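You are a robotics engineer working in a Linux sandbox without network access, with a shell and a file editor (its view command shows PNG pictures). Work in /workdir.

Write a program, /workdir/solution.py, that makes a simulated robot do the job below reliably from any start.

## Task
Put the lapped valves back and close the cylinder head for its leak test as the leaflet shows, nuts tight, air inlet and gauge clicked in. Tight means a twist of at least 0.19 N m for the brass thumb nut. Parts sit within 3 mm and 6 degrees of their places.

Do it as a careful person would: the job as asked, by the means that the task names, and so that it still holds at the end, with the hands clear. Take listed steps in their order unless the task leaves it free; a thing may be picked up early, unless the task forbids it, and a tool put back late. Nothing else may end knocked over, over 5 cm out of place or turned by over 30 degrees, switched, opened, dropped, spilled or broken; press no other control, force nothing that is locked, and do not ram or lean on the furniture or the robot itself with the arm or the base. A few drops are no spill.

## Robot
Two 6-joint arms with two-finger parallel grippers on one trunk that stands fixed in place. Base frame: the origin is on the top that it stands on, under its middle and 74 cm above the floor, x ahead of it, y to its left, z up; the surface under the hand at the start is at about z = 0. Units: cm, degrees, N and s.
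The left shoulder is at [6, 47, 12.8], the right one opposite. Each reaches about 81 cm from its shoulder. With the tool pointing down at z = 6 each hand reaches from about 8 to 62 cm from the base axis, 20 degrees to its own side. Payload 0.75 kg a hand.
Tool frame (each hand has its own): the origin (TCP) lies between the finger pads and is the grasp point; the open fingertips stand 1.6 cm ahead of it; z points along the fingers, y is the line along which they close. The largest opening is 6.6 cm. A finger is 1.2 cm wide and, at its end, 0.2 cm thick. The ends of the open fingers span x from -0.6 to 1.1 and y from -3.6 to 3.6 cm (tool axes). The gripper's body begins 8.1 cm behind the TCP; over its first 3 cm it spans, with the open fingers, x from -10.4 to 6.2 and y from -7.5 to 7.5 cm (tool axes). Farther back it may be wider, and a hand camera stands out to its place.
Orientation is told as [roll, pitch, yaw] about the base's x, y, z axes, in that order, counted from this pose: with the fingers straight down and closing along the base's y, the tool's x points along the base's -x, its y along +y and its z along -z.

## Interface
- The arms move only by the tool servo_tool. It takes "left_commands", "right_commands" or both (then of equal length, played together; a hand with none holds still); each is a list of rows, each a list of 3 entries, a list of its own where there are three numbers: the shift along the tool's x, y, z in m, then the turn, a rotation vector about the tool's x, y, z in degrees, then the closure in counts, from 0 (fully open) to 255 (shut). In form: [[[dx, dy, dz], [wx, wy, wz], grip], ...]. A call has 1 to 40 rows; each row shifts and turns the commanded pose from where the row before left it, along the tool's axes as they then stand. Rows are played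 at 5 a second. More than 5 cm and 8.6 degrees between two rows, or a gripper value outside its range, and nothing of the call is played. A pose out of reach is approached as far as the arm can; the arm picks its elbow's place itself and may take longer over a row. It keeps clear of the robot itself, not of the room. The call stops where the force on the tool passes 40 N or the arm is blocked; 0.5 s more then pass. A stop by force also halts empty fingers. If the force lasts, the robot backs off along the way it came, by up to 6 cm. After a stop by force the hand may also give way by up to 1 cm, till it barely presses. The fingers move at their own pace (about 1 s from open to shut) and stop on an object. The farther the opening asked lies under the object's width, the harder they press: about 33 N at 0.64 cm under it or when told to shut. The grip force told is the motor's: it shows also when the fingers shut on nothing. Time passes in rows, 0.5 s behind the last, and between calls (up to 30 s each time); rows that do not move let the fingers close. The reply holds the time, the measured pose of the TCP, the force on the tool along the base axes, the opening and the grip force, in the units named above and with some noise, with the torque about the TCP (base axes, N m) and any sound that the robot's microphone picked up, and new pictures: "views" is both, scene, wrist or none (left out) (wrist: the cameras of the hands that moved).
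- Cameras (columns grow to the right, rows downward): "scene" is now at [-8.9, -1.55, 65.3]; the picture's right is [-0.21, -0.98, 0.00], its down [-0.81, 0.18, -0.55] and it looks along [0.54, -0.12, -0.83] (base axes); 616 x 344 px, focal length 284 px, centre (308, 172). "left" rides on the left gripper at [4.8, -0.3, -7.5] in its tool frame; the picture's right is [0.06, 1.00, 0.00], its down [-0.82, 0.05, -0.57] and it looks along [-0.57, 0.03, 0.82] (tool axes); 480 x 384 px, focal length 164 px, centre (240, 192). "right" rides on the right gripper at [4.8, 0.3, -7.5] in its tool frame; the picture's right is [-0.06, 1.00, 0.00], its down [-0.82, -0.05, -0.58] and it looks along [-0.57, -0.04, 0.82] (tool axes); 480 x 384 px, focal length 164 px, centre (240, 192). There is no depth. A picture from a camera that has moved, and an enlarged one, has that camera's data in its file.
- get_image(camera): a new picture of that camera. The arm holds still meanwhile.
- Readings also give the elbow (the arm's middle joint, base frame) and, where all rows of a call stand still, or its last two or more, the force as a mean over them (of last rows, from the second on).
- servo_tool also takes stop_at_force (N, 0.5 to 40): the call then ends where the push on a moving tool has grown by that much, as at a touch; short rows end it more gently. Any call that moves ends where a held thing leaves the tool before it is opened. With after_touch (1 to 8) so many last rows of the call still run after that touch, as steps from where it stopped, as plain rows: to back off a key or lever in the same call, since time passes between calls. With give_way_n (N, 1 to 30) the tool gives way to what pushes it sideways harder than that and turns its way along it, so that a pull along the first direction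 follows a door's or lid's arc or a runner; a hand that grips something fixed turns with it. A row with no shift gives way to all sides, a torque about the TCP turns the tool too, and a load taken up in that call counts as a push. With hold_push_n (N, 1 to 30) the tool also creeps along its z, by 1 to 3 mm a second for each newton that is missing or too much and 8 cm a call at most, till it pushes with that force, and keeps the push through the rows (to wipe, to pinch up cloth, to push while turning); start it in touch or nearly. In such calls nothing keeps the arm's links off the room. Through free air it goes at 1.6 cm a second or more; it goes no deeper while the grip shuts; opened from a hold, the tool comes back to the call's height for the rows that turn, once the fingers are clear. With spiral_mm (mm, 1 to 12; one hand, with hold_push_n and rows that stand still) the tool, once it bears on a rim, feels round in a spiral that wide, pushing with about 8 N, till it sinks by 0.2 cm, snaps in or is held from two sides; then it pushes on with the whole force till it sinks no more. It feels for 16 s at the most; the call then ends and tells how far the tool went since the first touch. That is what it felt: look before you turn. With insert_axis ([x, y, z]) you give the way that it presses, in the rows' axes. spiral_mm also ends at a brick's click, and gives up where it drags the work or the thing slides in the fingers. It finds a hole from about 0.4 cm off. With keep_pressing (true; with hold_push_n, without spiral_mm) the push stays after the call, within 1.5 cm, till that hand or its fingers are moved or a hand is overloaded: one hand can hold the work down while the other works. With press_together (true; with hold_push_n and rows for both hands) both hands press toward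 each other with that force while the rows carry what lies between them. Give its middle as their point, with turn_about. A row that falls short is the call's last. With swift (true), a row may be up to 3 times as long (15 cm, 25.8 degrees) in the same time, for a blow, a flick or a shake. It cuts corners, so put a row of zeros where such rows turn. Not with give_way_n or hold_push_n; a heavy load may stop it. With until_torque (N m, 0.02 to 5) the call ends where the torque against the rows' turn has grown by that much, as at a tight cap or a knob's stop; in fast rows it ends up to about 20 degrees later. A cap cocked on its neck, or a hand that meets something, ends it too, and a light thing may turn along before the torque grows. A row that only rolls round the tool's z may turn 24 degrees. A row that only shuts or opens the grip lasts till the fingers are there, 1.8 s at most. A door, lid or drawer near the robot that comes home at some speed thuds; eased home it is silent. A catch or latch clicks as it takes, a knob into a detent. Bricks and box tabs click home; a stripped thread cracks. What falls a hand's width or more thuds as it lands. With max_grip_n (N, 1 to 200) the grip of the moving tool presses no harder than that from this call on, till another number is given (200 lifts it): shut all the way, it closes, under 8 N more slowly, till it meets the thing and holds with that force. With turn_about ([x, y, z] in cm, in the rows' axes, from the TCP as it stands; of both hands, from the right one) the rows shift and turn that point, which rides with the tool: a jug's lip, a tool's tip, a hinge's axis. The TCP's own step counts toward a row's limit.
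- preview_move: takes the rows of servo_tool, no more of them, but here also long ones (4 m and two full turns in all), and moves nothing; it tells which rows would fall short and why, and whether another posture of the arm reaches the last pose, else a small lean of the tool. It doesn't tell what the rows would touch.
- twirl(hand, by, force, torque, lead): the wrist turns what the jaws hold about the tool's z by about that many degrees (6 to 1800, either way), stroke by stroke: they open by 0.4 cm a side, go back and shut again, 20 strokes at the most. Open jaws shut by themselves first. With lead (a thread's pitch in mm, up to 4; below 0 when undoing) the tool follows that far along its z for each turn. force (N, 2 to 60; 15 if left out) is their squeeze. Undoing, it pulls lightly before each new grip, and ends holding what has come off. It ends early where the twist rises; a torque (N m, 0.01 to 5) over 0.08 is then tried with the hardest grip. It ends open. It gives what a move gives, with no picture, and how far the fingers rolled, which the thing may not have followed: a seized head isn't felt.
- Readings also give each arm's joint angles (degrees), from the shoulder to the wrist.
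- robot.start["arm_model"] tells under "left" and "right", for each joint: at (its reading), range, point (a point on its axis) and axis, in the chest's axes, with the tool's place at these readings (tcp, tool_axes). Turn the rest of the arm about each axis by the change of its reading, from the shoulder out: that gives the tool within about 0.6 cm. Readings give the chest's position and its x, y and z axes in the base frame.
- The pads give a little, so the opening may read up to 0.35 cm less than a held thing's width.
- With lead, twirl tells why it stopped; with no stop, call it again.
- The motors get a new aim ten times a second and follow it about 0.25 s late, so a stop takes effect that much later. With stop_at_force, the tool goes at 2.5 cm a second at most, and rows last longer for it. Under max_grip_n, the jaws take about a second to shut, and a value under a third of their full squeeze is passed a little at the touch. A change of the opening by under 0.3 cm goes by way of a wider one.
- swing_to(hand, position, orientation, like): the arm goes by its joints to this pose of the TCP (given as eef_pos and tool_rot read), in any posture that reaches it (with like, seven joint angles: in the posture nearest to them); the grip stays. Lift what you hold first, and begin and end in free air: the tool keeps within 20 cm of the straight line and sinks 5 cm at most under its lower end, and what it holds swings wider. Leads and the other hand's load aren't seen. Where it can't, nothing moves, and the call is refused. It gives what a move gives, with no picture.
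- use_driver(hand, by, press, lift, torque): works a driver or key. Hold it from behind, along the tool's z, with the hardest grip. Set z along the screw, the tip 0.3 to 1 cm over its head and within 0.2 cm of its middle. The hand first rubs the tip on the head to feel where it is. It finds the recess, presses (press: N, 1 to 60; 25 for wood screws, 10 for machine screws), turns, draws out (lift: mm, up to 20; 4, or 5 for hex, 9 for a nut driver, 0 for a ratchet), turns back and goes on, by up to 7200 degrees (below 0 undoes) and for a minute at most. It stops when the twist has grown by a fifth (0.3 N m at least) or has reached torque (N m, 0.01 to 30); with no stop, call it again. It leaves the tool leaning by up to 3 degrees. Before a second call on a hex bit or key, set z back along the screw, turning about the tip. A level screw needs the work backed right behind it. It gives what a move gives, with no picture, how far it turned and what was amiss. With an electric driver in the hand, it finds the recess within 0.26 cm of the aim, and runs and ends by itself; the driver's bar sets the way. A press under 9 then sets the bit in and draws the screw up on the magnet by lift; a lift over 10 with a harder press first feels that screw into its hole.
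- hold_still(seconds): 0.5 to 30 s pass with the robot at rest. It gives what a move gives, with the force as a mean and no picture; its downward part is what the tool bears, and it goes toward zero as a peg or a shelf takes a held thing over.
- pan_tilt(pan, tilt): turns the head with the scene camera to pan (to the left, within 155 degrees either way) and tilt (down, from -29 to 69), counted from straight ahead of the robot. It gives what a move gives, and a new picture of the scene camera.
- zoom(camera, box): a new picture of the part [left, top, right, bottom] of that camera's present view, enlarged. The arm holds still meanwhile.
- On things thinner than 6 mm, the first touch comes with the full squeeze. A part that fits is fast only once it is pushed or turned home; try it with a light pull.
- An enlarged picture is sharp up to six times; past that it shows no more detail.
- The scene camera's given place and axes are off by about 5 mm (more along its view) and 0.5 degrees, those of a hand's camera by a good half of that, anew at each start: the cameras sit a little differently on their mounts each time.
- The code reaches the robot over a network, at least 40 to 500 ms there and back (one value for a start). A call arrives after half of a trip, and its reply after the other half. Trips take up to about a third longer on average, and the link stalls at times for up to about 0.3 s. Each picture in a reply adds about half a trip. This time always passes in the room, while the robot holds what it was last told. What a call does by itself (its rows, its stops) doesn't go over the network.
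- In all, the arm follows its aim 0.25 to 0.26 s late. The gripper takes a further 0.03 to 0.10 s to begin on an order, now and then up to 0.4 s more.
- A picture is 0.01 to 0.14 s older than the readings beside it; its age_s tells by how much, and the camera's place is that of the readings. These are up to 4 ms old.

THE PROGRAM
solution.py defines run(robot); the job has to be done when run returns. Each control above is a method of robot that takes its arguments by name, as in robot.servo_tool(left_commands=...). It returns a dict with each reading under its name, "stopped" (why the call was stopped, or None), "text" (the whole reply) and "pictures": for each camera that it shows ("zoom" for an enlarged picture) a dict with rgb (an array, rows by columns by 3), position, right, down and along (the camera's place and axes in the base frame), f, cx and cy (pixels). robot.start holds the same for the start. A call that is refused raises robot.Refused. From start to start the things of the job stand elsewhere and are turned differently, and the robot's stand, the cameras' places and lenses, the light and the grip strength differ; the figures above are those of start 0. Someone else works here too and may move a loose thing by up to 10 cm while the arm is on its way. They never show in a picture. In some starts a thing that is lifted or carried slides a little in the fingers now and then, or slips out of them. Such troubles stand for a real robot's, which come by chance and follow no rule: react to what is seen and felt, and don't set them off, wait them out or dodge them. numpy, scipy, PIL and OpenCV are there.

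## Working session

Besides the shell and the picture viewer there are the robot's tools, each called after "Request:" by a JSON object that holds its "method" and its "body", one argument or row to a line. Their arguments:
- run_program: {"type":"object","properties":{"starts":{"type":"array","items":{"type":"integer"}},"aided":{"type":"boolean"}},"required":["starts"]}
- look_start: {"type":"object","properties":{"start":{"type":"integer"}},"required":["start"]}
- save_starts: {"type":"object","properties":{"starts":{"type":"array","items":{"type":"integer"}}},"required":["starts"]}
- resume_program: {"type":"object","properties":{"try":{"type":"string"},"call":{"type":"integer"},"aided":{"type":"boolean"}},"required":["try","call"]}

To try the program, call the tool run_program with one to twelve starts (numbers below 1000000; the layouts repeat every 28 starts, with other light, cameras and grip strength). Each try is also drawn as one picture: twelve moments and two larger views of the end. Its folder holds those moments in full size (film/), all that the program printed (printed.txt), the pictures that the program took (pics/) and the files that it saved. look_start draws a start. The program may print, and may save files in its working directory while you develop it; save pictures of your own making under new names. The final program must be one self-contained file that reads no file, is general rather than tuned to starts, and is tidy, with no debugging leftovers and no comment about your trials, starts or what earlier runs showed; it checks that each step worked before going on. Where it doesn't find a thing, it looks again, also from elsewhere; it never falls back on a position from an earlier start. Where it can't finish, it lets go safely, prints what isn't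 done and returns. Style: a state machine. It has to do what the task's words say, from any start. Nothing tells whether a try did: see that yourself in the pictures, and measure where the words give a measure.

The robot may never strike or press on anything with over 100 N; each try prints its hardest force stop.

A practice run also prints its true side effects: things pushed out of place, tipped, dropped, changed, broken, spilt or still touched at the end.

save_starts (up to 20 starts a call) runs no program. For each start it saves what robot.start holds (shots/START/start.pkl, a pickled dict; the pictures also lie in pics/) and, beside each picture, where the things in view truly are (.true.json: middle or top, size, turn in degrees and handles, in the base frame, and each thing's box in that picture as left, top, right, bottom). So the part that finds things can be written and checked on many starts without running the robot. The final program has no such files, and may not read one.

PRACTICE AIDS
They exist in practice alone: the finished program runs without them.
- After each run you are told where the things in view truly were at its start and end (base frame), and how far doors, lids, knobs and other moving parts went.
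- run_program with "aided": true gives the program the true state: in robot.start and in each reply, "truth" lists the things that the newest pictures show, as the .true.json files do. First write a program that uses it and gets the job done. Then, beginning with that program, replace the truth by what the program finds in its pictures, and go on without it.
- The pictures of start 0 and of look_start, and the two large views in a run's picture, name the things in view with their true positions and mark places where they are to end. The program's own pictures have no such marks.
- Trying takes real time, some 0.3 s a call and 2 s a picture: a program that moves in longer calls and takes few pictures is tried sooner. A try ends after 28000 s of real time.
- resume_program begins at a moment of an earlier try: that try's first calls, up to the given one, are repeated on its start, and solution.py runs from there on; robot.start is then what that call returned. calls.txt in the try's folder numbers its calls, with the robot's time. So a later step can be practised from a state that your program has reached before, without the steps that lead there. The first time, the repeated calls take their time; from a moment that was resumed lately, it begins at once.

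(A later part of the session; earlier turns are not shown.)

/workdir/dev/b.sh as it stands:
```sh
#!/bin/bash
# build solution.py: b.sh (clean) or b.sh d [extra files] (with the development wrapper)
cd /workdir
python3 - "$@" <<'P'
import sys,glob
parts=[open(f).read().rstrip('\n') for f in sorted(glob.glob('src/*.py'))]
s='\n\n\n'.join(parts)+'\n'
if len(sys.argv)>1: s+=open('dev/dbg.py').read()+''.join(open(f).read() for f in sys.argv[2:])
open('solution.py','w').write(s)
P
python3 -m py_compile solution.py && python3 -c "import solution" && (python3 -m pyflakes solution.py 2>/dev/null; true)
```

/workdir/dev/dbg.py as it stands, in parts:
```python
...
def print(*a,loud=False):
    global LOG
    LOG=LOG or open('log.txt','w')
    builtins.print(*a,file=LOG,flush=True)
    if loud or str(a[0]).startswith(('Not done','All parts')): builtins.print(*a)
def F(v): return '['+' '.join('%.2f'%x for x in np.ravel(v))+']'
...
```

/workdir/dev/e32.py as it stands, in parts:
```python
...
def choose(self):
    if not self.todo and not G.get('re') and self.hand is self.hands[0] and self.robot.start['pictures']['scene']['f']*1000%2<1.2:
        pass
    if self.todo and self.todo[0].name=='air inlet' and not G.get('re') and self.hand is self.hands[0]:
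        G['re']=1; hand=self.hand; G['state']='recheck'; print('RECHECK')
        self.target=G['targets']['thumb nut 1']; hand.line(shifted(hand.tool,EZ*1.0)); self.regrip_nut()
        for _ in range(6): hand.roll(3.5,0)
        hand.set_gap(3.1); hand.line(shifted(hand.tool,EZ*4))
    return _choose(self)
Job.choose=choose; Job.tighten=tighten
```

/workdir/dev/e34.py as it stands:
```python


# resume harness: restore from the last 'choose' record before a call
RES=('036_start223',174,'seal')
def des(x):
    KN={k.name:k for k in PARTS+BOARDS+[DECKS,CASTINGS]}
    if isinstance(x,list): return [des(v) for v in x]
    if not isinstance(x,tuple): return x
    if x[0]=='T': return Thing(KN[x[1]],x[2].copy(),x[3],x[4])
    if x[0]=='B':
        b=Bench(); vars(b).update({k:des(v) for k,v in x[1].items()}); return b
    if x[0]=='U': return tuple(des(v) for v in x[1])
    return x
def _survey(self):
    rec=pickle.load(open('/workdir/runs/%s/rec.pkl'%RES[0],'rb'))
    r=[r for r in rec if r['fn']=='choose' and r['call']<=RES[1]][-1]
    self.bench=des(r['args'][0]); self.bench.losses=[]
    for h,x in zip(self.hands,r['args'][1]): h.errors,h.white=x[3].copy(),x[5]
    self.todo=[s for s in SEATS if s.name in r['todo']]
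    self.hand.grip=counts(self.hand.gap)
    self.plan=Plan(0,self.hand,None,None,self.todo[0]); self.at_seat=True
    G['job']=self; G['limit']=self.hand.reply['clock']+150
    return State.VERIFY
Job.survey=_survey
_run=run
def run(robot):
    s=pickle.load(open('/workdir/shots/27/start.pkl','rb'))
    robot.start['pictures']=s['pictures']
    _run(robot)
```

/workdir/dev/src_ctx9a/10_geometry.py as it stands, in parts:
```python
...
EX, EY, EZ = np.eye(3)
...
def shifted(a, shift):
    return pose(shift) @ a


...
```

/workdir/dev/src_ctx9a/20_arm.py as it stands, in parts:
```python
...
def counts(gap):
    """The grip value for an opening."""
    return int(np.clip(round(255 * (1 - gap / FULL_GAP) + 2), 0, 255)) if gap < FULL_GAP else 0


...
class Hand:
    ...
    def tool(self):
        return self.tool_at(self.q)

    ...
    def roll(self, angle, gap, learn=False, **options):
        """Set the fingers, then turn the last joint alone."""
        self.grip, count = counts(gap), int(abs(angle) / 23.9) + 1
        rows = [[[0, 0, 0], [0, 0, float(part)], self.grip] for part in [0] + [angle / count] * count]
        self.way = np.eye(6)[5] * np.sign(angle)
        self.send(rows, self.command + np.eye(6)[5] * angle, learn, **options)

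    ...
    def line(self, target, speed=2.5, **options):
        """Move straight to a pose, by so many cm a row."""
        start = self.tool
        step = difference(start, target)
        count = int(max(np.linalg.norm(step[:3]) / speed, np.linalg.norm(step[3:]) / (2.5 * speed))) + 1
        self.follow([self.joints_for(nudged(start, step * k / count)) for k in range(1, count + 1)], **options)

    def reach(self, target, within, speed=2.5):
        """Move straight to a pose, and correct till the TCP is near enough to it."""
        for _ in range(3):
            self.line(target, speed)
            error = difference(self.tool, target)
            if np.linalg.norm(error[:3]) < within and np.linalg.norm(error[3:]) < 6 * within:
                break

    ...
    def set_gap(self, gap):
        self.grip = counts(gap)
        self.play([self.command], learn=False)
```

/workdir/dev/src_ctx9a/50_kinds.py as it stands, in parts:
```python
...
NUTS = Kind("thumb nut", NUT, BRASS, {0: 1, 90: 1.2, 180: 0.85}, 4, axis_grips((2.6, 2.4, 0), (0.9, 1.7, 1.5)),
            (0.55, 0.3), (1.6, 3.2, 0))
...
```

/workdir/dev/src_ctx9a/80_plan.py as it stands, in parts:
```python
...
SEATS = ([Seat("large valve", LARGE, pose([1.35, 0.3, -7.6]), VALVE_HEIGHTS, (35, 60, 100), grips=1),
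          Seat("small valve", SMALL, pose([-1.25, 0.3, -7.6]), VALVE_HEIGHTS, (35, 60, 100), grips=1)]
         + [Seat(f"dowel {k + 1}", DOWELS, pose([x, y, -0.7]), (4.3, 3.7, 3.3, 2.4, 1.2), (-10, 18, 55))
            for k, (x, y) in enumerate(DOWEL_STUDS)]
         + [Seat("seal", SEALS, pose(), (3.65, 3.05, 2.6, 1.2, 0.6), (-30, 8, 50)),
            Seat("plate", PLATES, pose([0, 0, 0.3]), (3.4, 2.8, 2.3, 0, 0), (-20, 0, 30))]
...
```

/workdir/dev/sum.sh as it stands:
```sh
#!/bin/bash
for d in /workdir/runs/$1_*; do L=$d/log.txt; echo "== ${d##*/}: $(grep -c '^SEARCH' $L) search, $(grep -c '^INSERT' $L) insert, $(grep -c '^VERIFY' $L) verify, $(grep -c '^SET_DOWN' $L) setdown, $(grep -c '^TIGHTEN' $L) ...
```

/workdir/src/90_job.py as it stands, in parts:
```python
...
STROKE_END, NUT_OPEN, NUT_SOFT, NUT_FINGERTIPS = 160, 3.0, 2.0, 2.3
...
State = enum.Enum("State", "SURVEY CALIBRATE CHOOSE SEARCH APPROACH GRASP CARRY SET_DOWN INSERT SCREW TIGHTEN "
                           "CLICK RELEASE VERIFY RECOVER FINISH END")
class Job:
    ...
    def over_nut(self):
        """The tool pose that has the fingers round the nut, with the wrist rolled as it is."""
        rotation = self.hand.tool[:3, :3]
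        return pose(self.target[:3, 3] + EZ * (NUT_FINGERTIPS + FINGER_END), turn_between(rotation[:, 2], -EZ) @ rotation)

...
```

Request:
{"method": "resume_program", "body": {
  "try": "036_start223",
  "call": 173,
  "aided": true
}}

```text
start 223: the program ran to its end; ended at 472 s after 112 calls; force stops 0; side effects: lt nut0 is still touched; picture: runs/038_start223/film.png
truly, at the start (base frame, cm): large lapped valve middle [42.3, -6.4, 0.7], turned -40.0 degrees; small lapped valve middle [49.3, -19.1, 0.6], turned 57.0 degrees; hollow dowel middle [10.9, -1.7, 1.0], turned -88.0 degrees; hollow dowel middle [24.5, 11.6, 1.8], turned 78.0 degrees; red rubber seal middle [38.2, 8.0, 1.4], turned -79.0 degrees; blue test plate middle [40.8, -29.0, 1.4], turned 86.0 degrees; brass thumb nut middle [43.2, -20.2, 1.6], turned -72.0 degrees; brass thumb nut middle [50.2, -43.3, 1.6], turned -30.0 degrees; brass thumb nut middle [7.9, -18.7, 1.6], turned -100.0 degrees; brass thumb nut middle [47.3, -14.3, 1.6], turned -77.0 degrees; yellow air inlet middle [40.9, -38.2, 2.2], turned 18.0 degrees; pressure gauge middle [29.3, -26.8, 2.5], turned -45.0 degrees; valve block middle [26.3, 7.9, 1.6], turned -88.0 degrees; nut board middle [27.3, -34.6, 0.9], turned -90.0 degrees; seal rest middle [38.1, 7.0, 0.6], turned -79.0 degrees; orange indicator bulb middle [30.5, 22.0, 2.9], turned -90.0 degrees
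truly, at the end (base frame, cm): hollow dowel middle [25.6, -18.1, 10.5], turned -75.0 degrees; hollow dowel middle [31.6, -11.9, 10.5], turned -65.0 degrees; red rubber seal middle [28.6, -14.0, 10.4], turned -90.0 degrees; blue test plate middle [28.6, -14.0, 11.9], turned -90.0 degrees; brass thumb nut middle [25.6, -18.1, 13.3], turned -74.0 degrees; brass thumb nut middle [5.5, -21.9, 1.6], turned 4.0 degrees; brass thumb nut middle [47.3, -14.3, 1.6], turned -77.0 degrees; yellow air inlet middle [40.9, -38.2, 2.2], turned 18.0 degrees; pressure gauge middle [29.3, -26.8, 2.5], turned -45.0 degrees; nut board middle [27.3, -34.6, 0.9], turned -90.0 degrees; valve block middle [26.2, 7.8, 1.6], turned -87.0 degrees; seal rest middle [38.3, 7.1, 0.6], turned -79.0 degrees; new blue roller middle [23.3, -48.6, 1.6], turned -180.0 degrees; white roller middle [32.3, -48.6, 1.6], turned -180.0 degrees; worn brown roller middle [41.3, -48.6, 1.6], turned -180.0 degrees; new blue roller middle [23.3, -53.0, 1.6], turned -180.0 degrees
Not done: dev time limit at tighten 6 left
Not done: thumb nut 1, thumb nut 2, thumb nut 3, thumb nut 4, air inlet, gauge
```

```bash
cd /workdir && cut -c1-150 runs/038_start223/log.txt | head -60
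```

```text
VERIFY t=289 c=0 real=0
   fitted [0.01 -0.01 1.31 -12.22 -3.98 -0.51] 0.85  true[0.16 -0.81 -0.04] d0
VERIFY t=289 c=1 real=2
   line off [-0.22 -0.42 0.03 0.59 -0.19 0.20] lag [-0.00 -0.66 -0.49 -0.00 -0.02 0.00] [0.21 0.69 0.54 0.25 0.17 0.26]
   fitted [0.01 -0.01 1.31 -12.25 -3.87 -0.48] 0.84  true[0.15 -0.82 -0.09] d1
VERIFY t=291 c=3 real=4
   fitted [0.01 -0.01 1.31 -12.25 -3.93 -0.51] 0.85  true[0.14 -0.83 -0.04] d2
CHOOSE t=294 c=5 real=6
   plan seal [28.46 -13.18 11.42] -> seal right lean 0 z0.1 depth 0.45 cost 1.4
APPROACH t=294 c=5 real=6
   look seal d [-0.01 -0.01 0.00] z 11.42 tilt 12 merit 0.70 d3
   line off [0.28 -0.02 -0.37 0.38 -0.27 -0.10] lag [-0.04 -0.96 -0.40 -0.05 -0.05 -0.01] [0.15 0.48 0.35 0.15 0.19 0.17]
   look2 True [-0.01 0.00 0.03] 0.80  true[0.15 -0.82 -0.06] d4
   line off [0.07 0.08 0.35 -0.38 0.15 -0.08] lag [-0.05 -1.01 -0.34 -0.02 -0.07 -0.01] [0.17 0.54 0.38 0.11 0.25 0.13]
GRASP t=303 c=12 real=10
   at [0.14 0.05 0.17] [0.60 1.30 4.90]
   line off [-0.04 0.12 -0.34 0.29 -0.33 -0.06] lag [-0.05 -1.01 -0.29 -0.01 -0.06 -0.01] [0.17 0.54 0.40 0.13 0.24 0.13]
   held [0.07 -0.04 0.07] [-0.44 0.94 0.80] 0.80 gap 1.98  true[0.12 -0.82 -0.02] d5
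CARRY t=306 c=15 real=13
   held [-0.01 -0.00 0.02] [-0.23 -0.06 0.04] 0.80 gap 1.98  true[0.18 -0.82 0.04] d6
   site [-0.01 -0.02 0.01 0.07 -0.01 -0.05] 0.73 n61 d7
INSERT t=308 c=18 real=15
   trim [0.02 -0.02 2.96] tilt 0.1 F [2.50 3.70 4.80] 
   sunk [-0.01 -0.06 2.10] tilt 1.4 F [-1.20 -0.20 3.10] 
RELEASE t=316 c=25 real=20
   down 0.9 [-0.03 -0.05 0.83] tilt 0.2 F [9.90 11.10 0.40] 
VERIFY t=319 c=28 real=22
   fitted [0.00 0.02 -0.04 0.38 -0.01 0.08] 0.87  true[0.17 -0.82 0.02] d8
Fitted: seal
CHOOSE t=319 c=29 real=22
   plan plate [40.48 -28.04 1.40] -> plate right lean 0 z2.2 depth 0.65 cost 0.3
APPROACH t=319 c=29 real=23
   look plate d [0.18 -0.08 -0.05] z 1.35 tilt 0 merit 0.93 d9
   look2 True [0.00 -0.01 -0.00] 0.87  true[0.14 -0.87 0.05] d10
GRASP t=334 c=35 real=29
   at [-0.11 -0.00 0.09] [1.30 1.80 5.50]
   line off [0.20 0.18 -0.58 -0.88 0.45 0.11] lag [-0.07 -0.74 -0.26 0.03 -0.07 -0.02] [0.16 0.56 0.40 0.13 0.24 0.13]
   held [-0.09 0.02 -0.00] [-0.03 0.06 0.04] 0.87 gap 2.18  true[0.15 -0.87 0.03] d11
CARRY t=336 c=38 real=31
   held [0.01 -0.01 0.01] [-0.21 0.17 0.06] 0.75 gap 2.18  true[0.15 -0.76 0.08] d12
   site [-0.00 -0.03 0.02 -0.10 -0.03 0.11] 0.65 n258 d13
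   line off [-0.25 -0.05 -0.35 0.14 -0.46 -0.02] lag [-0.06 -0.72 -0.54 0.03 -0.03 -0.01] [0.17 0.56 0.48 0.13 0.28 0.11]
INSERT t=351 c=43 real=42
   trim [-0.02 0.07 2.30] tilt 0.3 F [2.50 1.50 -1.40] 
   sunk [-0.07 -0.07 1.52] tilt 1.6 F [-2.70 -6.10 -4.70] 
RELEASE t=362 c=55 real=50
   down -0.1 [-0.02 -0.06 -0.07] tilt 0.4 F [6.90 8.20 3.30] 
VERIFY t=366 c=58 real=53
   fitted [0.05 -0.01 -0.08 -0.01 0.16 -0.07] 0.82  true[0.09 -0.82 0.04] d14
Fitted: plate
CHOOSE t=366 c=59 real=54
   plan thumb nut [7.91 -17.87 1.60] -> thumb nut 1 right lean 0 z2.6 depth 0.55 cost 0.0
APPROACH t=366 c=59 real=55
   look thumb nut d [-0.05 -0.11 -0.10] z 1.50 tilt 0 merit 0.60 d15
   look2 True [0.01 0.00 -0.05] 0.62  true[0.03 -0.73 0.15] d16
GRASP t=374 c=64 real=59
   at [-0.09 -0.02 -0.01] [0.70 1.90 4.70]
   held [0.06 0.01 -0.01] [1.25 0.25 0.00] 0.70 gap 2.23  true[0.10 -0.76 0.17] d17
CARRY t=376 c=67 real=61
   text: ["right joints allow a turn about the tool's z of: [170.0, -170.0]", 'stopped in row 10 (right hand): the held thing left the tool; the comma
```

```bash
cd /workdir && dev/b.sh d
```

```text
(no output)
```

Request:
{"method": "run_program", "body": {
  "starts": [224,225,226,227,228,229,230,231],
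  "aided": true
}}

```text
start 224: the program ran to its end; ended at 791 s after 459 calls; force stops 0; side effects: none; picture: runs/039_start224/film.png
truly, at the start (base frame, cm): large lapped valve middle [8.8, -13.3, 0.7], turned -26.0 degrees; small lapped valve middle [13.6, -4.0, 0.6], turned -72.0 degrees; hollow dowel middle [14.8, -15.7, 1.0], turned 46.0 degrees; hollow dowel middle [31.6, -24.6, 1.0], turned 115.0 degrees; red rubber seal middle [37.5, 8.8, 1.4], turned -70.0 degrees; blue test plate middle [44.9, -36.4, 1.4], turned 127.0 degrees; brass thumb nut middle [7.1, -30.8, 1.6], turned -78.0 degrees; brass thumb nut middle [13.3, -36.4, 1.6], turned 76.0 degrees; brass thumb nut middle [49.3, -14.9, 1.6], turned -113.0 degrees; brass thumb nut middle [39.7, -21.3, 1.6], turned -100.0 degrees; yellow air inlet middle [37.0, -26.7, 2.2], turned 5.0 degrees; pressure gauge middle [19.7, -21.6, 2.5], turned 121.0 degrees; nut board middle [27.3, -34.6, 0.9], turned -90.0 degrees; white roller middle [32.3, -48.6, 1.6], turned -180.0 degrees; long reflector middle [36.5, 39.4, 1.0], turned -90.0 degrees; new blue roller middle [23.3, -48.6, 1.6], turned -180.0 degrees
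truly, at the end (base frame, cm): red rubber seal middle [28.6, -14.0, 10.3], turned -90.0 degrees; blue test plate middle [28.5, -14.1, 11.9], turned -90.0 degrees; brass thumb nut middle [25.6, -18.1, 13.3], turned -137.0 degrees; brass thumb nut middle [31.6, -17.8, 13.3], turned -4.0 degrees; brass thumb nut middle [31.6, -11.9, 13.3], turned 140.0 degrees; brass thumb nut middle [25.6, -11.7, 13.3], turned -59.0 degrees; yellow air inlet middle [28.5, -17.0, 14.4], turned 50.0 degrees; pressure gauge middle [28.5, -13.6, 14.7], turned 166.0 degrees; new blue roller middle [23.3, -57.4, 1.6], turned -180.0 degrees; new blue roller middle [23.3, -53.0, 1.6], turned -180.0 degrees; white roller middle [32.3, -57.4, 1.6], turned -180.0 degrees; spacer ring middle [26.5, -68.0, 0.6], turned -90.0 degrees; white roller middle [32.3, -53.0, 1.6], turned -180.0 degrees; new blue roller middle [23.3, -48.6, 1.6], turned -180.0 degrees; pulley nut middle [33.0, -68.0, 0.7], turned -90.0 degrees; roller board middle [32.3, -53.0, 0.5], turned -90.0 degrees
All parts are fitted.

start 225: the program ran to its end; ended at 793 s after 475 calls; force stops 0; side effects: none; picture: runs/039_start225/film.png
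truly, at the start (base frame, cm): large lapped valve middle [10.5, 9.8, 1.2], turned -147.0 degrees; small lapped valve middle [44.7, 2.7, 0.6], turned 140.0 degrees; hollow dowel middle [38.2, 14.4, 1.0], turned 7.0 degrees; hollow dowel middle [18.9, -26.6, 1.0], turned -156.0 degrees; red rubber seal middle [28.7, 6.5, 1.4], turned -110.0 degrees; blue test plate middle [45.2, -28.4, 1.4], turned 75.0 degrees; brass thumb nut middle [6.2, -19.8, 1.6], turned -164.0 degrees; brass thumb nut middle [29.1, -41.9, 2.4], turned 170.0 degrees; brass thumb nut middle [11.1, -20.0, 1.6], turned 123.0 degrees; brass thumb nut middle [15.9, -9.2, 1.6], turned -106.0 degrees; yellow air inlet middle [40.0, -5.9, 2.2], turned 135.0 degrees; pressure gauge middle [20.0, -41.4, 2.5], turned -65.0 degrees; long reflector middle [36.5, 39.4, 1.0], turned -90.0 degrees; nut board middle [27.5, -36.8, 0.9], turned -92.0 degrees; white roller middle [32.3, -48.6, 1.6], turned -180.0 degrees; new blue roller middle [23.3, -48.6, 1.6], turned -180.0 degrees
truly, at the end (base frame, cm): small lapped valve middle [27.0, -14.9, 6.0], turned 15.0 degrees; hollow dowel middle [31.6, -11.9, 10.5], turned -97.0 degrees; red rubber seal middle [28.6, -14.0, 10.3], turned -91.0 degrees; blue test plate middle [28.5, -13.9, 11.9], turned -90.0 degrees; brass thumb nut middle [31.6, -11.9, 13.3], turned 162.0 degrees; brass thumb nut middle [25.6, -18.1, 13.3], turned -165.0 degrees; brass thumb nut middle [25.6, -11.7, 13.3], turned 40.0 degrees; brass thumb nut middle [31.6, -17.8, 13.3], turned 100.0 degrees; yellow air inlet middle [28.5, -16.8, 14.4], turned 74.0 degrees; pressure gauge middle [28.5, -13.4, 14.7], turned -34.0 degrees; new blue roller middle [23.3, -57.4, 1.6], turned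 -180.0 degrees; new blue roller middle [23.3, -53.0, 1.6], turned -180.0 degrees; white roller middle [32.3, -57.4, 1.6], turned -180.0 degrees; spacer ring middle [26.5, -68.0, 0.6], turned -90.0 degrees; white roller middle [32.3, -53.0, 1.6], turned -180.0 degrees; new blue roller middle [23.3, -48.6, 1.6], turned -180.0 degrees
All parts are fitted.

start 226: the program ran to its end; ended at 818 s after 447 calls; force stops 0; side effects: none; picture: runs/039_start226/film.png
truly, at the start (base frame, cm): large lapped valve middle [13.9, -0.3, 0.7], turned 4.0 degrees; small lapped valve middle [47.8, 1.6, 0.6], turned -50.0 degrees; hollow dowel middle [14.7, -23.5, 1.0], turned 112.0 degrees; red rubber seal middle [36.5, 3.6, 1.4], turned -88.0 degrees; blue test plate middle [41.1, -12.4, 1.4], turned -80.0 degrees; brass thumb nut middle [42.1, -21.5, 1.6], turned 3.0 degrees; brass thumb nut middle [42.4, -43.2, 1.6], turned -31.0 degrees; brass thumb nut middle [49.4, -26.1, 1.6], turned 38.0 degrees; brass thumb nut middle [37.7, -38.0, 1.6], turned -77.0 degrees; yellow air inlet middle [21.5, -39.9, 3.0], turned 114.0 degrees; pressure gauge middle [20.8, -31.0, 2.5], turned -13.0 degrees; long reflector middle [36.5, 34.4, 1.0], turned -90.0 degrees; nut board middle [23.4, -38.3, 0.9], turned -79.0 degrees; black lamp surround middle [46.5, 41.0, 0.7], turned -90.0 degrees; orange indicator bulb middle [30.5, 22.0, 2.9], turned -90.0 degrees; clear stop bulb middle [25.0, 22.0, 3.1], turned -90.0 degrees
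truly, at the end (base frame, cm): small lapped valve middle [27.0, -19.9, 6.0], turned -105.0 degrees; red rubber seal middle [28.5, -19.0, 10.3], turned -89.0 degrees; blue test plate middle [28.5, -19.0, 11.9], turned -90.0 degrees; brass thumb nut middle [31.6, -16.9, 13.3], turned 18.0 degrees; brass thumb nut middle [31.6, -22.8, 13.3], turned -52.0 degrees; brass thumb nut middle [25.6, -16.7, 13.3], turned -119.0 degrees; brass thumb nut middle [25.6, -23.1, 13.3], turned -61.0 degrees; yellow air inlet middle [28.4, -21.9, 14.4], turned 131.0 degrees; pressure gauge middle [28.4, -18.5, 14.7], turned -42.0 degrees; new blue roller middle [23.3, -62.4, 1.6], turned -180.0 degrees; new blue roller middle [23.3, -58.0, 1.6], turned -180.0 degrees; new blue roller middle [23.3, -53.6, 1.6], turned -180.0 degrees; white roller middle [32.3, -62.4, 1.6], turned -180.0 degrees; white roller middle [32.3, -58.0, 1.6], turned -180.0 degrees; white roller middle [32.3, -53.6, 1.6], turned -180.0 degrees; roller board middle [32.3, -58.0, 0.5], turned -90.0 degrees
All parts are fitted.

start 227: the program ran to its end; ended at 844 s after 503 calls; force stops 0; side effects: none; picture: runs/039_start227/film.png
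truly, at the start (base frame, cm): large lapped valve middle [16.7, -4.5, 0.7], turned 155.0 degrees; small lapped valve middle [45.5, -24.0, 0.6], turned 30.0 degrees; hollow dowel middle [15.5, -17.2, 1.0], turned -11.0 degrees; red rubber seal middle [38.1, -10.3, 1.4], turned -107.0 degrees; blue test plate middle [43.4, -58.8, 1.4], turned 19.0 degrees; brass thumb nut middle [38.9, -28.6, 1.6], turned -43.0 degrees; brass thumb nut middle [24.7, -49.1, 2.4], turned -76.0 degrees; brass thumb nut middle [47.0, -32.9, 1.6], turned -2.0 degrees; yellow air inlet middle [51.2, -47.4, 2.2], turned -152.0 degrees; pressure gauge middle [43.4, -40.1, 2.5], turned 22.0 degrees; nut board middle [25.8, -54.7, 0.9], turned -85.0 degrees; valve block middle [24.9, -13.5, 1.6], turned -90.0 degrees; piston box middle [27.5, 76.0, 2.5], turned -86.0 degrees; black lamp surround middle [46.5, 26.0, 0.7], turned -90.0 degrees; long reflector middle [36.5, 19.4, 1.0], turned -90.0 degrees; seal rest middle [37.5, -11.2, 0.6], turned -107.0 degrees
truly, at the end (base frame, cm): red rubber seal middle [28.6, -34.0, 10.3], turned -90.0 degrees; blue test plate middle [28.6, -34.0, 11.9], turned -90.0 degrees; brass thumb nut middle [31.6, -37.8, 13.3], turned -47.0 degrees; brass thumb nut middle [25.6, -31.7, 13.3], turned 52.0 degrees; brass thumb nut middle [25.6, -38.1, 13.3], turned -61.0 degrees; brass thumb nut middle [31.6, -31.9, 13.3], turned -34.0 degrees; yellow air inlet middle [28.6, -36.9, 14.4], turned 73.0 degrees; pressure gauge middle [28.6, -33.5, 14.7], turned -120.0 degrees; new blue roller middle [23.3, -68.6, 1.6], turned -180.0 degrees; new blue roller middle [23.3, -73.0, 1.6], turned -180.0 degrees; white roller middle [32.3, -68.6, 1.6], turned -180.0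 degrees; nut board middle [25.8, -54.7, 0.9], turned -85.0 degrees; white roller middle [32.3, -73.0, 1.6], turned -180.0 degrees; new blue roller middle [23.3, -77.4, 1.6], turned -180.0 degrees; roller board middle [32.3, -73.0, 0.5], turned -90.0 degrees; white roller middle [32.3, -77.4, 1.6], turned -180.0 degrees
All parts are fitted.

start 228: the program ran to its end; ended at 760 s after 448 calls; force stops 0; side effects: none; picture: runs/039_start228/film.png
truly, at the start (base frame, cm): large lapped valve middle [7.0, -13.9, 0.7], turned -29.0 degrees; small lapped valve middle [19.4, -1.3, 1.0], turned 45.0 degrees; hollow dowel middle [44.5, 3.9, 1.0], turned -48.0 degrees; red rubber seal middle [44.3, -11.5, 1.4], turned -83.0 degrees; blue test plate middle [44.4, -32.8, 1.4], turned -6.0 degrees; brass thumb nut middle [24.2, -45.9, 2.4], turned 158.0 degrees; brass thumb nut middle [41.1, -43.6, 1.6], turned -55.0 degrees; brass thumb nut middle [27.2, -35.7, 1.6], turned 133.0 degrees; brass thumb nut middle [30.6, -12.5, 1.6], turned -37.0 degrees; yellow air inlet middle [47.5, -24.6, 2.2], turned -106.0 degrees; pressure gauge middle [16.3, -31.1, 2.1], turned -54.0 degrees; white roller middle [32.3, -58.6, 1.6], turned -180.0 degrees; worn brown roller middle [41.3, -58.6, 1.6], turned -180.0 degrees; nut board middle [24.5, -45.8, 0.9], turned -91.0 degrees; black lamp surround middle [46.5, 36.0, 0.7], turned -90.0 degrees; white roller middle [32.3, -63.0, 1.6], turned -180.0 degrees
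truly, at the end (base frame, cm): hollow dowel middle [31.6, -21.9, 10.5], turned 100.0 degrees; red rubber seal middle [28.5, -23.9, 10.3], turned -90.0 degrees; blue test plate middle [28.5, -24.0, 11.9], turned -90.0 degrees; brass thumb nut middle [25.6, -28.1, 13.3], turned 170.0 degrees; brass thumb nut middle [31.6, -21.9, 13.3], turned -37.0 degrees; brass thumb nut middle [31.6, -27.8, 13.3], turned 53.0 degrees; brass thumb nut middle [25.6, -21.7, 13.3], turned -139.0 degrees; yellow air inlet middle [28.4, -26.9, 14.4], turned -164.0 degrees; pressure gauge middle [28.4, -23.5, 14.7], turned 35.0 degrees; new blue roller middle [23.3, -63.0, 1.6], turned -180.0 degrees; new blue roller middle [23.3, -58.6, 1.6], turned -180.0 degrees; new blue roller middle [23.3, -67.4, 1.6], turned -180.0 degrees; white roller middle [32.3, -63.0, 1.6], turned -180.0 degrees; white roller middle [32.3, -58.6, 1.6], turned -180.0 degrees; white roller middle [32.3, -67.4, 1.6], turned -180.0 degrees; roller board middle [32.3, -63.0, 0.5], turned -90.0 degrees
All parts are fitted.

start 229: the program ran to its end; ended at 958 s after 514 calls; force stops 0; side effects: none; picture: runs/039_start229/film.png
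truly, at the start (base frame, cm): large lapped valve middle [16.0, 8.3, 0.7], turned -108.0 degrees; small lapped valve middle [48.2, 8.5, 0.6], turned 87.0 degrees; hollow dowel middle [46.5, -1.5, 1.0], turned 173.0 degrees; hollow dowel middle [49.1, -5.2, 1.0], turned 59.0 degrees; red rubber seal middle [37.9, 6.7, 1.4], turned -90.0 degrees; blue test plate middle [44.3, -30.6, 1.4], turned 64.0 degrees; brass thumb nut middle [48.2, -17.5, 1.6], turned -179.0 degrees; brass thumb nut middle [11.1, -14.3, 1.6], turned -47.0 degrees; brass thumb nut middle [39.9, -41.8, 1.6], turned 39.0 degrees; brass thumb nut middle [29.5, -28.8, 1.6], turned -67.0 degrees; yellow air inlet middle [40.8, -9.0, 2.2], turned 148.0 degrees; pressure gauge middle [38.3, -17.7, 1.5], turned 76.0 degrees; black lamp surround middle [46.5, 46.0, 0.7], turned -90.0 degrees; long reflector middle [36.5, 39.4, 1.0], turned -90.0 degrees; tail lamp leaflet middle [63.6, 46.0, 13.3], turned -90.0 degrees; nut board middle [24.5, -37.2, 0.9], turned -92.0 degrees
truly, at the end (base frame, cm): small lapped valve middle [27.1, -14.9, 6.0], turned -23.0 degrees; hollow dowel middle [31.6, -11.9, 10.5], turned -37.0 degrees; hollow dowel middle [25.6, -18.1, 10.5], turned -47.0 degrees; red rubber seal middle [28.6, -14.0, 10.3], turned -90.0 degrees; blue test plate middle [28.6, -14.1, 11.9], turned -90.0 degrees; brass thumb nut middle [25.6, -11.7, 13.3], turned 115.0 degrees; brass thumb nut middle [31.6, -11.9, 13.3], turned -97.0 degrees; brass thumb nut middle [25.6, -18.1, 13.3], turned 55.0 degrees; brass thumb nut middle [31.6, -17.8, 13.3], turned 5.0 degrees; yellow air inlet middle [28.5, -17.0, 14.4], turned 134.0 degrees; pressure gauge middle [28.5, -13.6, 14.7], turned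 151.0 degrees; new blue roller middle [23.3, -57.4, 1.6], turned -180.0 degrees; new blue roller middle [23.3, -53.0, 1.6], turned -180.0 degrees; white roller middle [32.3, -57.4, 1.6], turned -180.0 degrees; spacer ring middle [26.5, -68.0, 0.6], turned -90.0 degrees; white roller middle [32.3, -53.0, 1.6], turned -180.0 degrees
All parts are fitted.

start 230: the program ran to its end; ended at 912 s after 491 calls; force stops 0; side effects: none; picture: runs/039_start230/film.png
truly, at the start (base frame, cm): large lapped valve middle [44.4, -7.3, 0.7], turned -141.0 degrees; small lapped valve middle [12.5, -2.4, 0.6], turned 167.0 degrees; red rubber seal middle [37.8, 5.1, 1.4], turned -90.0 degrees; blue test plate middle [43.8, -30.2, 1.4], turned 62.0 degrees; brass thumb nut middle [40.0, -43.0, 1.6], turned 116.0 degrees; brass thumb nut middle [44.5, -13.5, 1.6], turned -143.0 degrees; brass thumb nut middle [9.9, -33.3, 1.6], turned 51.0 degrees; brass thumb nut middle [50.0, -6.5, 1.6], turned 170.0 degrees; yellow air inlet middle [52.7, -41.3, 2.2], turned -45.0 degrees; pressure gauge middle [18.2, -16.1, 2.5], turned -108.0 degrees; black lamp surround middle [46.5, 46.0, 0.7], turned -90.0 degrees; white roller middle [32.3, -48.6, 1.6], turned -180.0 degrees; long reflector middle [36.5, 39.4, 1.0], turned -90.0 degrees; worn brown roller middle [41.3, -48.6, 1.6], turned -180.0 degrees; nut board middle [27.3, -34.6, 0.9], turned -90.0 degrees; white roller middle [32.3, -53.0, 1.6], turned -180.0 degrees
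truly, at the end (base frame, cm): red rubber seal middle [28.6, -14.0, 10.3], turned -90.0 degrees; blue test plate middle [28.6, -14.1, 11.9], turned -90.0 degrees; brass thumb nut middle [25.6, -18.1, 13.3], turned 131.0 degrees; brass thumb nut middle [31.6, -11.9, 13.3], turned -144.0 degrees; brass thumb nut middle [25.6, -11.7, 13.3], turned -13.0 degrees; brass thumb nut middle [31.6, -17.8, 13.3], turned 98.0 degrees; yellow air inlet middle [28.5, -17.0, 14.4], turned 167.0 degrees; pressure gauge middle [28.5, -13.6, 14.7], turned -17.0 degrees; new blue roller middle [23.3, -57.4, 1.6], turned -180.0 degrees; new blue roller middle [23.3, -53.0, 1.6], turned -180.0 degrees; white roller middle [32.3, -57.4, 1.6], turned -180.0 degrees; spacer ring middle [26.5, -68.0, 0.6], turned -90.0 degrees; white roller middle [32.3, -53.0, 1.6], turned -180.0 degrees; new blue roller middle [23.3, -48.6, 1.6], turned -180.0 degrees; pulley nut middle [33.0, -68.0, 0.7], turned -90.0 degrees; roller board middle [32.3, -53.0, 0.5], turned -90.0 degrees
All parts are fitted.

start 231: the program ran to its end; ended at 887 s after 536 calls; force stops 0; side effects: none; picture: runs/039_start231/film.png
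truly, at the start (base frame, cm): large lapped valve middle [31.0, 8.3, 0.7], turned 170.0 degrees; small lapped valve middle [40.9, -8.5, 0.6], turned 120.0 degrees; red rubber seal middle [40.9, 7.4, 1.4], turned -90.0 degrees; blue test plate middle [43.6, -30.2, 1.4], turned 171.0 degrees; brass thumb nut middle [16.2, -18.1, 1.6], turned 92.0 degrees; brass thumb nut middle [15.2, -27.6, 1.6], turned 72.0 degrees; brass thumb nut middle [45.4, -44.8, 1.6], turned 99.0 degrees; brass thumb nut middle [13.2, -1.9, 1.6], turned -53.0 degrees; yellow air inlet middle [41.7, -14.7, 2.2], turned 147.0 degrees; pressure gauge middle [26.6, -25.4, 1.8], turned -18.0 degrees; orange indicator bulb middle [30.5, 22.0, 2.9], turned -90.0 degrees; clear stop bulb middle [25.0, 22.0, 3.1], turned -90.0 degrees; valve block middle [24.2, 8.2, 1.6], turned -94.0 degrees; push rivet middle [36.2, 22.0, 1.7], turned -90.0 degrees; orange indicator bulb middle [30.5, 27.0, 2.9], turned -90.0 degrees; seal rest middle [40.7, 6.4, 0.6], turned -90.0 degrees
truly, at the end (base frame, cm): large lapped valve middle [29.7, -14.9, 6.0], turned 42.0 degrees; small lapped valve middle [27.0, -14.9, 6.0], turned -100.0 degrees; red rubber seal middle [28.6, -14.0, 10.3], turned -91.0 degrees; blue test plate middle [28.6, -13.9, 11.9], turned -90.0 degrees; brass thumb nut middle [25.6, -11.7, 13.3], turned 116.0 degrees; brass thumb nut middle [31.6, -17.8, 13.3], turned 155.0 degrees; brass thumb nut middle [31.6, -11.9, 13.3], turned 112.0 degrees; brass thumb nut middle [25.6, -18.1, 13.3], turned -100.0 degrees; yellow air inlet middle [28.6, -16.8, 14.4], turned 162.0 degrees; pressure gauge middle [28.6, -13.4, 14.7], turned 144.0 degrees; new blue roller middle [23.3, -57.4,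 1.6], turned 180.0 degrees; new blue roller middle [23.3, -53.0, 1.6], turned 180.0 degrees; white roller middle [32.3, -57.4, 1.6], turned 180.0 degrees; spacer ring middle [26.5, -68.0, 0.6], turned -90.0 degrees; white roller middle [32.3, -53.0, 1.6], turned 180.0 degrees; new blue roller middle [23.3, -48.6, 1.6], turned 180.0 degrees
All parts are fitted.
```

```bash
cd /workdir && dev/sum.sh 039
```

```text
== 039_start224: 1 search, 14 insert, 12 verify, 1 setdown, 4 tighten, FINISH t=784 c=457 real=778
== 039_start225: 1 search, 13 insert, 12 verify, 0 setdown, 4 tighten, FINISH t=788 c=473 real=805
== 039_start226: 3 search, 12 insert, 12 verify, 0 setdown, 4 tighten, FINISH t=810 c=445 real=789
   look2 False [0.00 0.00 0.00] 0.01  true[3.99 -0.12 0.05] d15
   look: NOT FOUND thumb nut [41.12 -15.87 1.20]  true[-9.52 -1.03 12.10] d59
== 039_start227: 5 search, 13 insert, 12 verify, 2 setdown, 4 tighten, FINISH t=834 c=501 real=870
carry: stopped in row 9 (right hand): the held thing left the tool; the commanded pose is now the measured one
carry: stopped in row 1 (right hand): the held thing left the tool; the commanded pose is now the measured one
== 039_start228: 2 search, 12 insert, 12 verify, 2 setdown, 4 tighten, FINISH t=751 c=446 real=729
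   GAP WRONG
== 039_start229: 2 search, 12 insert, 12 verify, 1 setdown, 4 tighten, FINISH t=951 c=512 real=1015
carry: stopped in row 12 (right hand): the held thing left the tool; the commanded pose is now the measured on
== 039_start230: 1 search, 13 insert, 12 verify, 1 setdown, 4 tighten, FINISH t=905 c=489 real=915
== 039_start231: 5 search, 12 insert, 12 verify, 2 setdown, 5 tighten, FINISH t=881 c=534 real=953
```

```bash
cd /workdir && grep -B8 -A14 "GAP WRONG" runs/039_start228/log.txt | cut -c1-150; echo; grep -B6 -A12 "^carry: stopped in row 1 " runs/039_start227/log.txt | cut -c1-150; echo; sed -n '/^SCREW/,/^VERIFY/p' runs/039_start231/log.txt | cut -c1-120 | head -48
```

```text
CHOOSE t=108 c=55 real=125
   plan small valve [19.54 -2.06 0.66] -> bench right lean -90 z6.5 depth 0.00 cost 9.0
APPROACH t=108 c=55 real=172
   look small valve d [-0.06 -0.02 0.42] z 1.07 tilt 77 merit 0.54 d8
   look2 True [-0.04 -0.05 -0.04] 0.44  true[-0.04 0.82 -0.03] d9
GRASP t=147 c=61 real=186
   at [-0.04 0.01 -0.12] [0.30 3.00 2.90]
   line off [-0.23 -0.15 -0.63 -0.22 -0.93 0.14] lag [-0.01 -0.27 -0.28 -0.03 -0.13 0.01] [0.13 0.65 0.63 0.13 0.38 0.14]
   GAP WRONG
CHOOSE t=150 c=64 real=188
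   plan small valve [19.44 -2.12 1.03] -> small valve right lean 68 z6.7 depth 0.50 cost 3.6
APPROACH t=150 c=64 real=191
   look small valve d [0.29 0.49 -0.01] z 1.03 tilt 77 merit 0.52 d10
CHOOSE t=157 c=66 real=195
   plan small valve [19.73 -1.64 1.03] -> small valve right lean 68 z6.7 depth 0.30 cost 4.2
APPROACH t=157 c=66 real=197
   look small valve d [-0.03 -0.14 0.01] z 1.04 tilt 77 merit 0.47 d11
   look2 True [-0.00 0.12 -0.03] 0.57  true[-0.20 0.76 0.09] d12
GRASP t=164 c=71 real=201
   at [0.08 0.25 0.08] [-3.00 -7.50 2.00]
   held [-0.10 0.00 0.11] [-1.00 1.05 -1.93] 0.79 gap 1.95  true[-0.17 0.71 0.14] d13
CARRY t=166 c=74 real=203
   held [0.01 0.00 -0.02] [-0.01 0.02 -0.02] 0.81 gap 1.95  true[-0.23 0.67 -0.12] d14

   look2 True [0.00 -0.00 -0.06] 0.64  true[0.78 -1.41 0.02] d84
GRASP t=780 c=459 real=796
   at [0.01 -0.07 0.00] [2.80 -0.70 5.00]
   held [0.00 0.00 0.00] [0.00 0.00 0.00] 0.16 gap 4.16  true[0.62 -1.24 -1.87] d85
CARRY t=783 c=462 real=800
   text: ["right joints allow a turn about the tool's z of: [180.0, -170.0]", 'stopped in row 1 (right hand): the held thing left the tool; the comman
carry: stopped in row 1 (right hand): the held thing left the tool; the commanded pose is now the measured one
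RECOVER t=784 c=463 real=801
CHOOSE t=788 c=466 real=804
SEARCH t=788 c=466 real=804
   seen gauge [41.94 -35.91 2.09] t93 0.64 leaf 52.7 d86
CHOOSE t=790 c=468 real=810
   plan gauge [41.94 -35.91 2.09] -> gauge right lean 90 z4.0 depth 0.40 cost 5.3
APPROACH t=790 c=468 real=810
   look gauge d [-0.02 -0.01 -0.01] z 2.08 tilt 90 merit 0.61 d87
   look2 True [0.03 0.01 0.03] 0.57  true[0.75 -1.39 -0.01] d88
GRASP t=802 c=473 real=820
   at [-0.01 0.11 -0.11] [2.10 0.10 4.20]
   line off [-0.02 0.04 -0.42 -0.50 -0.08 -0.05] lag [-0.04 -0.59 -0.10 0.08 -0.09 -0.01] [0.16 0.57 0.45 0.16 0.23 0.17]

SCREW t=349 c=214 real=345
   roll 149 q5 159.2 tip [-0.06 -0.14 2.63] tw 0.09 gap 2.27 24N [-3.60 -6.60 11.50] 
   roll 319 q5 159.4 tip [-0.01 -0.01 2.37] tw 0.08 gap 2.31 17N [2.20 4.10 -2.50] 
   roll 319 q5 159.2 tip [-0.02 -0.01 1.98] tw 0.07 gap 2.26 13N [0.30 0.20 -0.10] 
   roll 319 q5 159.3 tip [-0.02 0.03 2.35] tw -0.02 gap 2.29 14N [1.50 2.20 -1.80] 
   roll 319 q5 159.4 tip [0.00 0.04 2.02] tw 0.01 gap 2.32 14N [-0.40 -0.20 1.20] 
   roll 319 q5 159.6 tip [-0.01 0.09 2.37] tw 0.01 gap 2.27 15N [2.10 3.90 -2.00] 
   roll 319 q5 159.3 tip [-0.02 -0.02 2.36] tw 0.01 gap 2.30 14N [2.90 3.50 -0.60] 
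   roll 319 q5 18.1 tip [-0.05 -0.03 2.44] tw -0.10 gap 2.28 17N [-1.10 0.10 0.80] STOP
TIGHTEN t=410 c=234 real=387
   roll 3 q5 18.5 tip [-0.05 -0.03 2.44] tw 0.31 gap 2.23 23N [0.80 0.10 1.50] 
      still 0.25
      still 0.21
      still 0.25
   roll 3 q5 21.9 tip [-0.08 -0.05 2.44] tw 0.28 gap 2.24 23N [-3.50 -5.30 -0.30] 
      still 0.29
      still 0.22
      still 0.20
   roll 3 q5 25.4 tip [-0.08 -0.05 2.44] tw 0.35 gap 2.27 23N [1.10 0.70 0.00] 
      still 0.28
      still 0.27
      still 0.27
   roll 3 q5 29.2 tip [-0.07 -0.05 2.44] tw 0.31 gap 2.27 23N [1.40 0.80 -0.90] 
      still 0.24
      still 0.20
      still 0.23
   roll 3 q5 32.8 tip [-0.07 -0.03 2.44] tw 0.25 gap 2.28 23N [1.60 1.80 3.30] 
   roll 3 q5 36.3 tip [-0.06 -0.02 2.44] tw 0.23 gap 2.28 23N [1.50 1.60 2.20] 
   roll 3 q5 40.2 tip [-0.04 -0.01 2.44] tw 0.23 gap 2.27 23N [1.50 2.30 2.40] 
   roll 3 q5 44.3 tip [-0.03 -0.01 2.44] tw 0.12 gap 2.25 22N [2.00 2.60 3.00] 
   roll 3 q5 47.6 tip [-0.06 -0.01 2.44] tw 0.12 gap 2.25 22N [-4.20 -5.40 0.40] 
   roll 3 q5 50.5 tip [-0.06 -0.01 2.44] tw 0.27 gap 2.25 22N [1.10 0.50 0.30] 
RELEASE t=432 c=256 real=420
VERIFY t=435 c=258 real=422
SCREW t=449 c=272 real=434
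   roll 152 q5 159.7 tip [-0.07 -0.19 2.70] tw 0.06 gap 2.28 23N [-1.10 -2.80 10.80] 
   roll 319 q5 159.7 tip [0.01 0.03 2.33] tw 0.05 gap 2.35 13N [6.40 7.10 -0.60] 
   roll 319 q5 159.7 tip [-0.02 -0.09 2.32] tw 0.01 gap 2.24 15N [1.20 1.70 -0.70] 
   roll 319 q5 159.3 tip [-0.00 -0.06 2.36] tw -0.02 gap 2.30 14N [8.80 10.80 -0.20] 
   roll 319 q5 159.6 tip [-0.03 -0.10 2.27] tw 0.03 gap 2.30 14N [-3.20 -4.20 2.10] 
   roll 319 q5 159.4 tip [-0.02 -0.08 2.22] tw 0.02 gap 2.25 15N [5.80 8.40 0.30] 
   roll 319 q5 159.5 tip [-0.04 -0.15 2.16] tw -0.01 gap 2.27 14N [1.60 1.10 5.60] 
   roll 319 q5 -17.2 tip [0.01 0.09 2.14] tw -0.14 gap 2.29 13N [-3.00 -5.20 0.00] STOP
TIGHTEN t=510 c=291 real=471
   roll 3 q5 -16.6 tip [0.01 0.09 2.13] tw 0.31 gap 2.24 23N [-0.90 -2.30 -0.80] 
      still 0.28
      still 0.22
      still 0.21
```

```bash
cd /workdir && grep -A2 "Fitted: thumb nut 4" runs/039_start231/log.txt | cut -c1-120; N=$(grep -A1 "Fitted: thumb nut 4" runs/039_start231/log.txt | tail -1 | sed 's/.*c=\([0-9]*\).*/\1/'); sed -n "$((N-2)),$((N+1))p" runs/039_start231/calls.txt
python3 - $N <<'E'
import sys
s=open('/workdir/dev/e34.py').read()
s=s.replace("RES=('036_start223',174,'seal')","RES=('039_start231',%s,'')"%sys.argv[1])
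s=s.replace("    return State.VERIFY\n",'''    hand=self.hand
    for seat in [s for s in SEATS if s.kind is NUTS]:
        self.target=self.bench.head@seat.pose
        rot=hand.tool[:3,:3]
        hand.line(shifted(hand.tool,EZ*max(0,19.5-hand.tool[2,3])))
        hand.grip=counts(4.0)
        hand.reach(shifted(self.over_nut(),3*EZ),0.2)
        hand.roll(0-hand.command[5],NUT_OPEN+0.6,learn=True)
        hand.reach(shifted(self.over_nut(),3*EZ),0.15)
        hand.reach(self.over_nut(),0.15)
        free=[]
        for k in range(4):
            hand.roll(-2.0,NUT_OPEN+0.6); free.append(np.mean([hand.twist]+[self.robot.hold_still(seconds=0.5)['right_torque'][2] for _ in range(2)]))
        tw=[]
        for k in range(16):
            hand.roll(-1.2,0); tw.append(np.mean([hand.twist]+[self.robot.hold_still(seconds=0.5)['right_torque'][2] for _ in range(2)]))
        print(seat.name,'free',F(free),'undo',F(tw),'gap %.2f'%hand.gap,loud=True)
        hand.set_gap(4.0)
        hand.line(shifted(hand.tool,4*EZ))
    return State.END
''').replace("+150","+1500")
open('/workdir/dev/e35.py','w').write(s)
E
dev/b.sh d dev/e35.py
```

```text
Fitted: thumb nut 4
CHOOSE t=824 c=488 real=882
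   plan air inlet [40.95 -14.35 2.15] -> air inlet right lean 0 z2.4 depth 0.70 cost 0.8
486 823.1 s servo_tool
487 824.3 s servo_tool
488 824.3 s zoom
489 830.9 s servo_tool
```

Request:
{"method": "resume_program", "body": {
  "try": "039_start231",
  "call": 487,
  "aided": true
}}

```text
start 231: the program ran to its end; ended at 1103 s after 271 calls; force stops 0; side effects: none; picture: runs/040_start231/film.png
truly, at the start (base frame, cm): large lapped valve middle [31.0, 8.3, 0.7], turned 170.0 degrees; small lapped valve middle [40.9, -8.5, 0.6], turned 120.0 degrees; red rubber seal middle [40.9, 7.4, 1.4], turned -90.0 degrees; blue test plate middle [43.6, -30.2, 1.4], turned 171.0 degrees; brass thumb nut middle [16.2, -18.1, 1.6], turned 92.0 degrees; brass thumb nut middle [15.2, -27.6, 1.6], turned 72.0 degrees; brass thumb nut middle [45.4, -44.8, 1.6], turned 99.0 degrees; brass thumb nut middle [13.2, -1.9, 1.6], turned -53.0 degrees; yellow air inlet middle [41.7, -14.7, 2.2], turned 147.0 degrees; pressure gauge middle [26.6, -25.4, 1.8], turned -18.0 degrees; orange indicator bulb middle [30.5, 22.0, 2.9], turned -90.0 degrees; clear stop bulb middle [25.0, 22.0, 3.1], turned -90.0 degrees; valve block middle [24.2, 8.2, 1.6], turned -94.0 degrees; push rivet middle [36.2, 22.0, 1.7], turned -90.0 degrees; orange indicator bulb middle [30.5, 27.0, 2.9], turned -90.0 degrees; seal rest middle [40.7, 6.4, 0.6], turned -90.0 degrees
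truly, at the end (base frame, cm): large lapped valve middle [29.7, -14.9, 6.0], turned 42.0 degrees; small lapped valve middle [27.0, -14.9, 6.0], turned -100.0 degrees; red rubber seal middle [28.6, -14.0, 10.4], turned -91.0 degrees; blue test plate middle [28.6, -13.9, 11.9], turned -90.0 degrees; brass thumb nut middle [25.6, -11.7, 13.3], turned 129.0 degrees; brass thumb nut middle [31.6, -17.8, 13.3], turned 171.0 degrees; brass thumb nut middle [31.6, -11.9, 13.3], turned 124.0 degrees; brass thumb nut middle [25.6, -18.1, 13.3], turned -84.0 degrees; yellow air inlet middle [41.7, -14.7, 2.2], turned 147.0 degrees; pressure gauge middle [26.6, -25.4, 1.8], turned -18.0 degrees; nut board middle [27.3, -34.6, 0.9], turned -90.0 degrees; leak test leaflet middle [62.1, -15.7, 13.3], turned -93.0 degrees; seal rest middle [40.6, 6.4, 0.6], turned -90.0 degrees; valve block middle [24.2, 8.3, 1.6], turned -94.0 degrees; white roller middle [32.3, -48.6, 1.6], turned 180.0 degrees; new blue roller middle [23.3, -48.6, 1.6], turned 180.0 degrees
thumb nut 1 free [0.01 0.00 -0.01 -0.03] undo [-0.09 -0.12 -0.16 -0.17 -0.19 -0.13 -0.11 -0.14 -0.12 -0.11 -0.07 -0.10 -0.08 -0.06 -0.02 -0.07] gap 2.25
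thumb nut 2 free [-0.04 -0.03 -0.04 -0.02] undo [-0.09 -0.11 -0.14 -0.15 -0.15 -0.15 -0.19 -0.12 -0.15 -0.18 -0.16 -0.14 -0.16 -0.11 -0.05 -0.11] gap 2.27
thumb nut 3 free [0.00 -0.02 -0.02 0.01] undo [-0.13 -0.16 -0.17 -0.17 -0.20 -0.24 -0.24 -0.25 -0.29 -0.22 -0.31 -0.21 -0.21 -0.16 -0.22 -0.17] gap 2.25
thumb nut 4 free [-0.02 -0.02 -0.01 -0.02] undo [-0.18 -0.25 -0.29 -0.29 -0.29 -0.26 -0.29 -0.26 -0.25 -0.22 -0.17 -0.19 -0.16 -0.16 -0.14 -0.10] gap 2.28
Not done: air inlet, gauge
```

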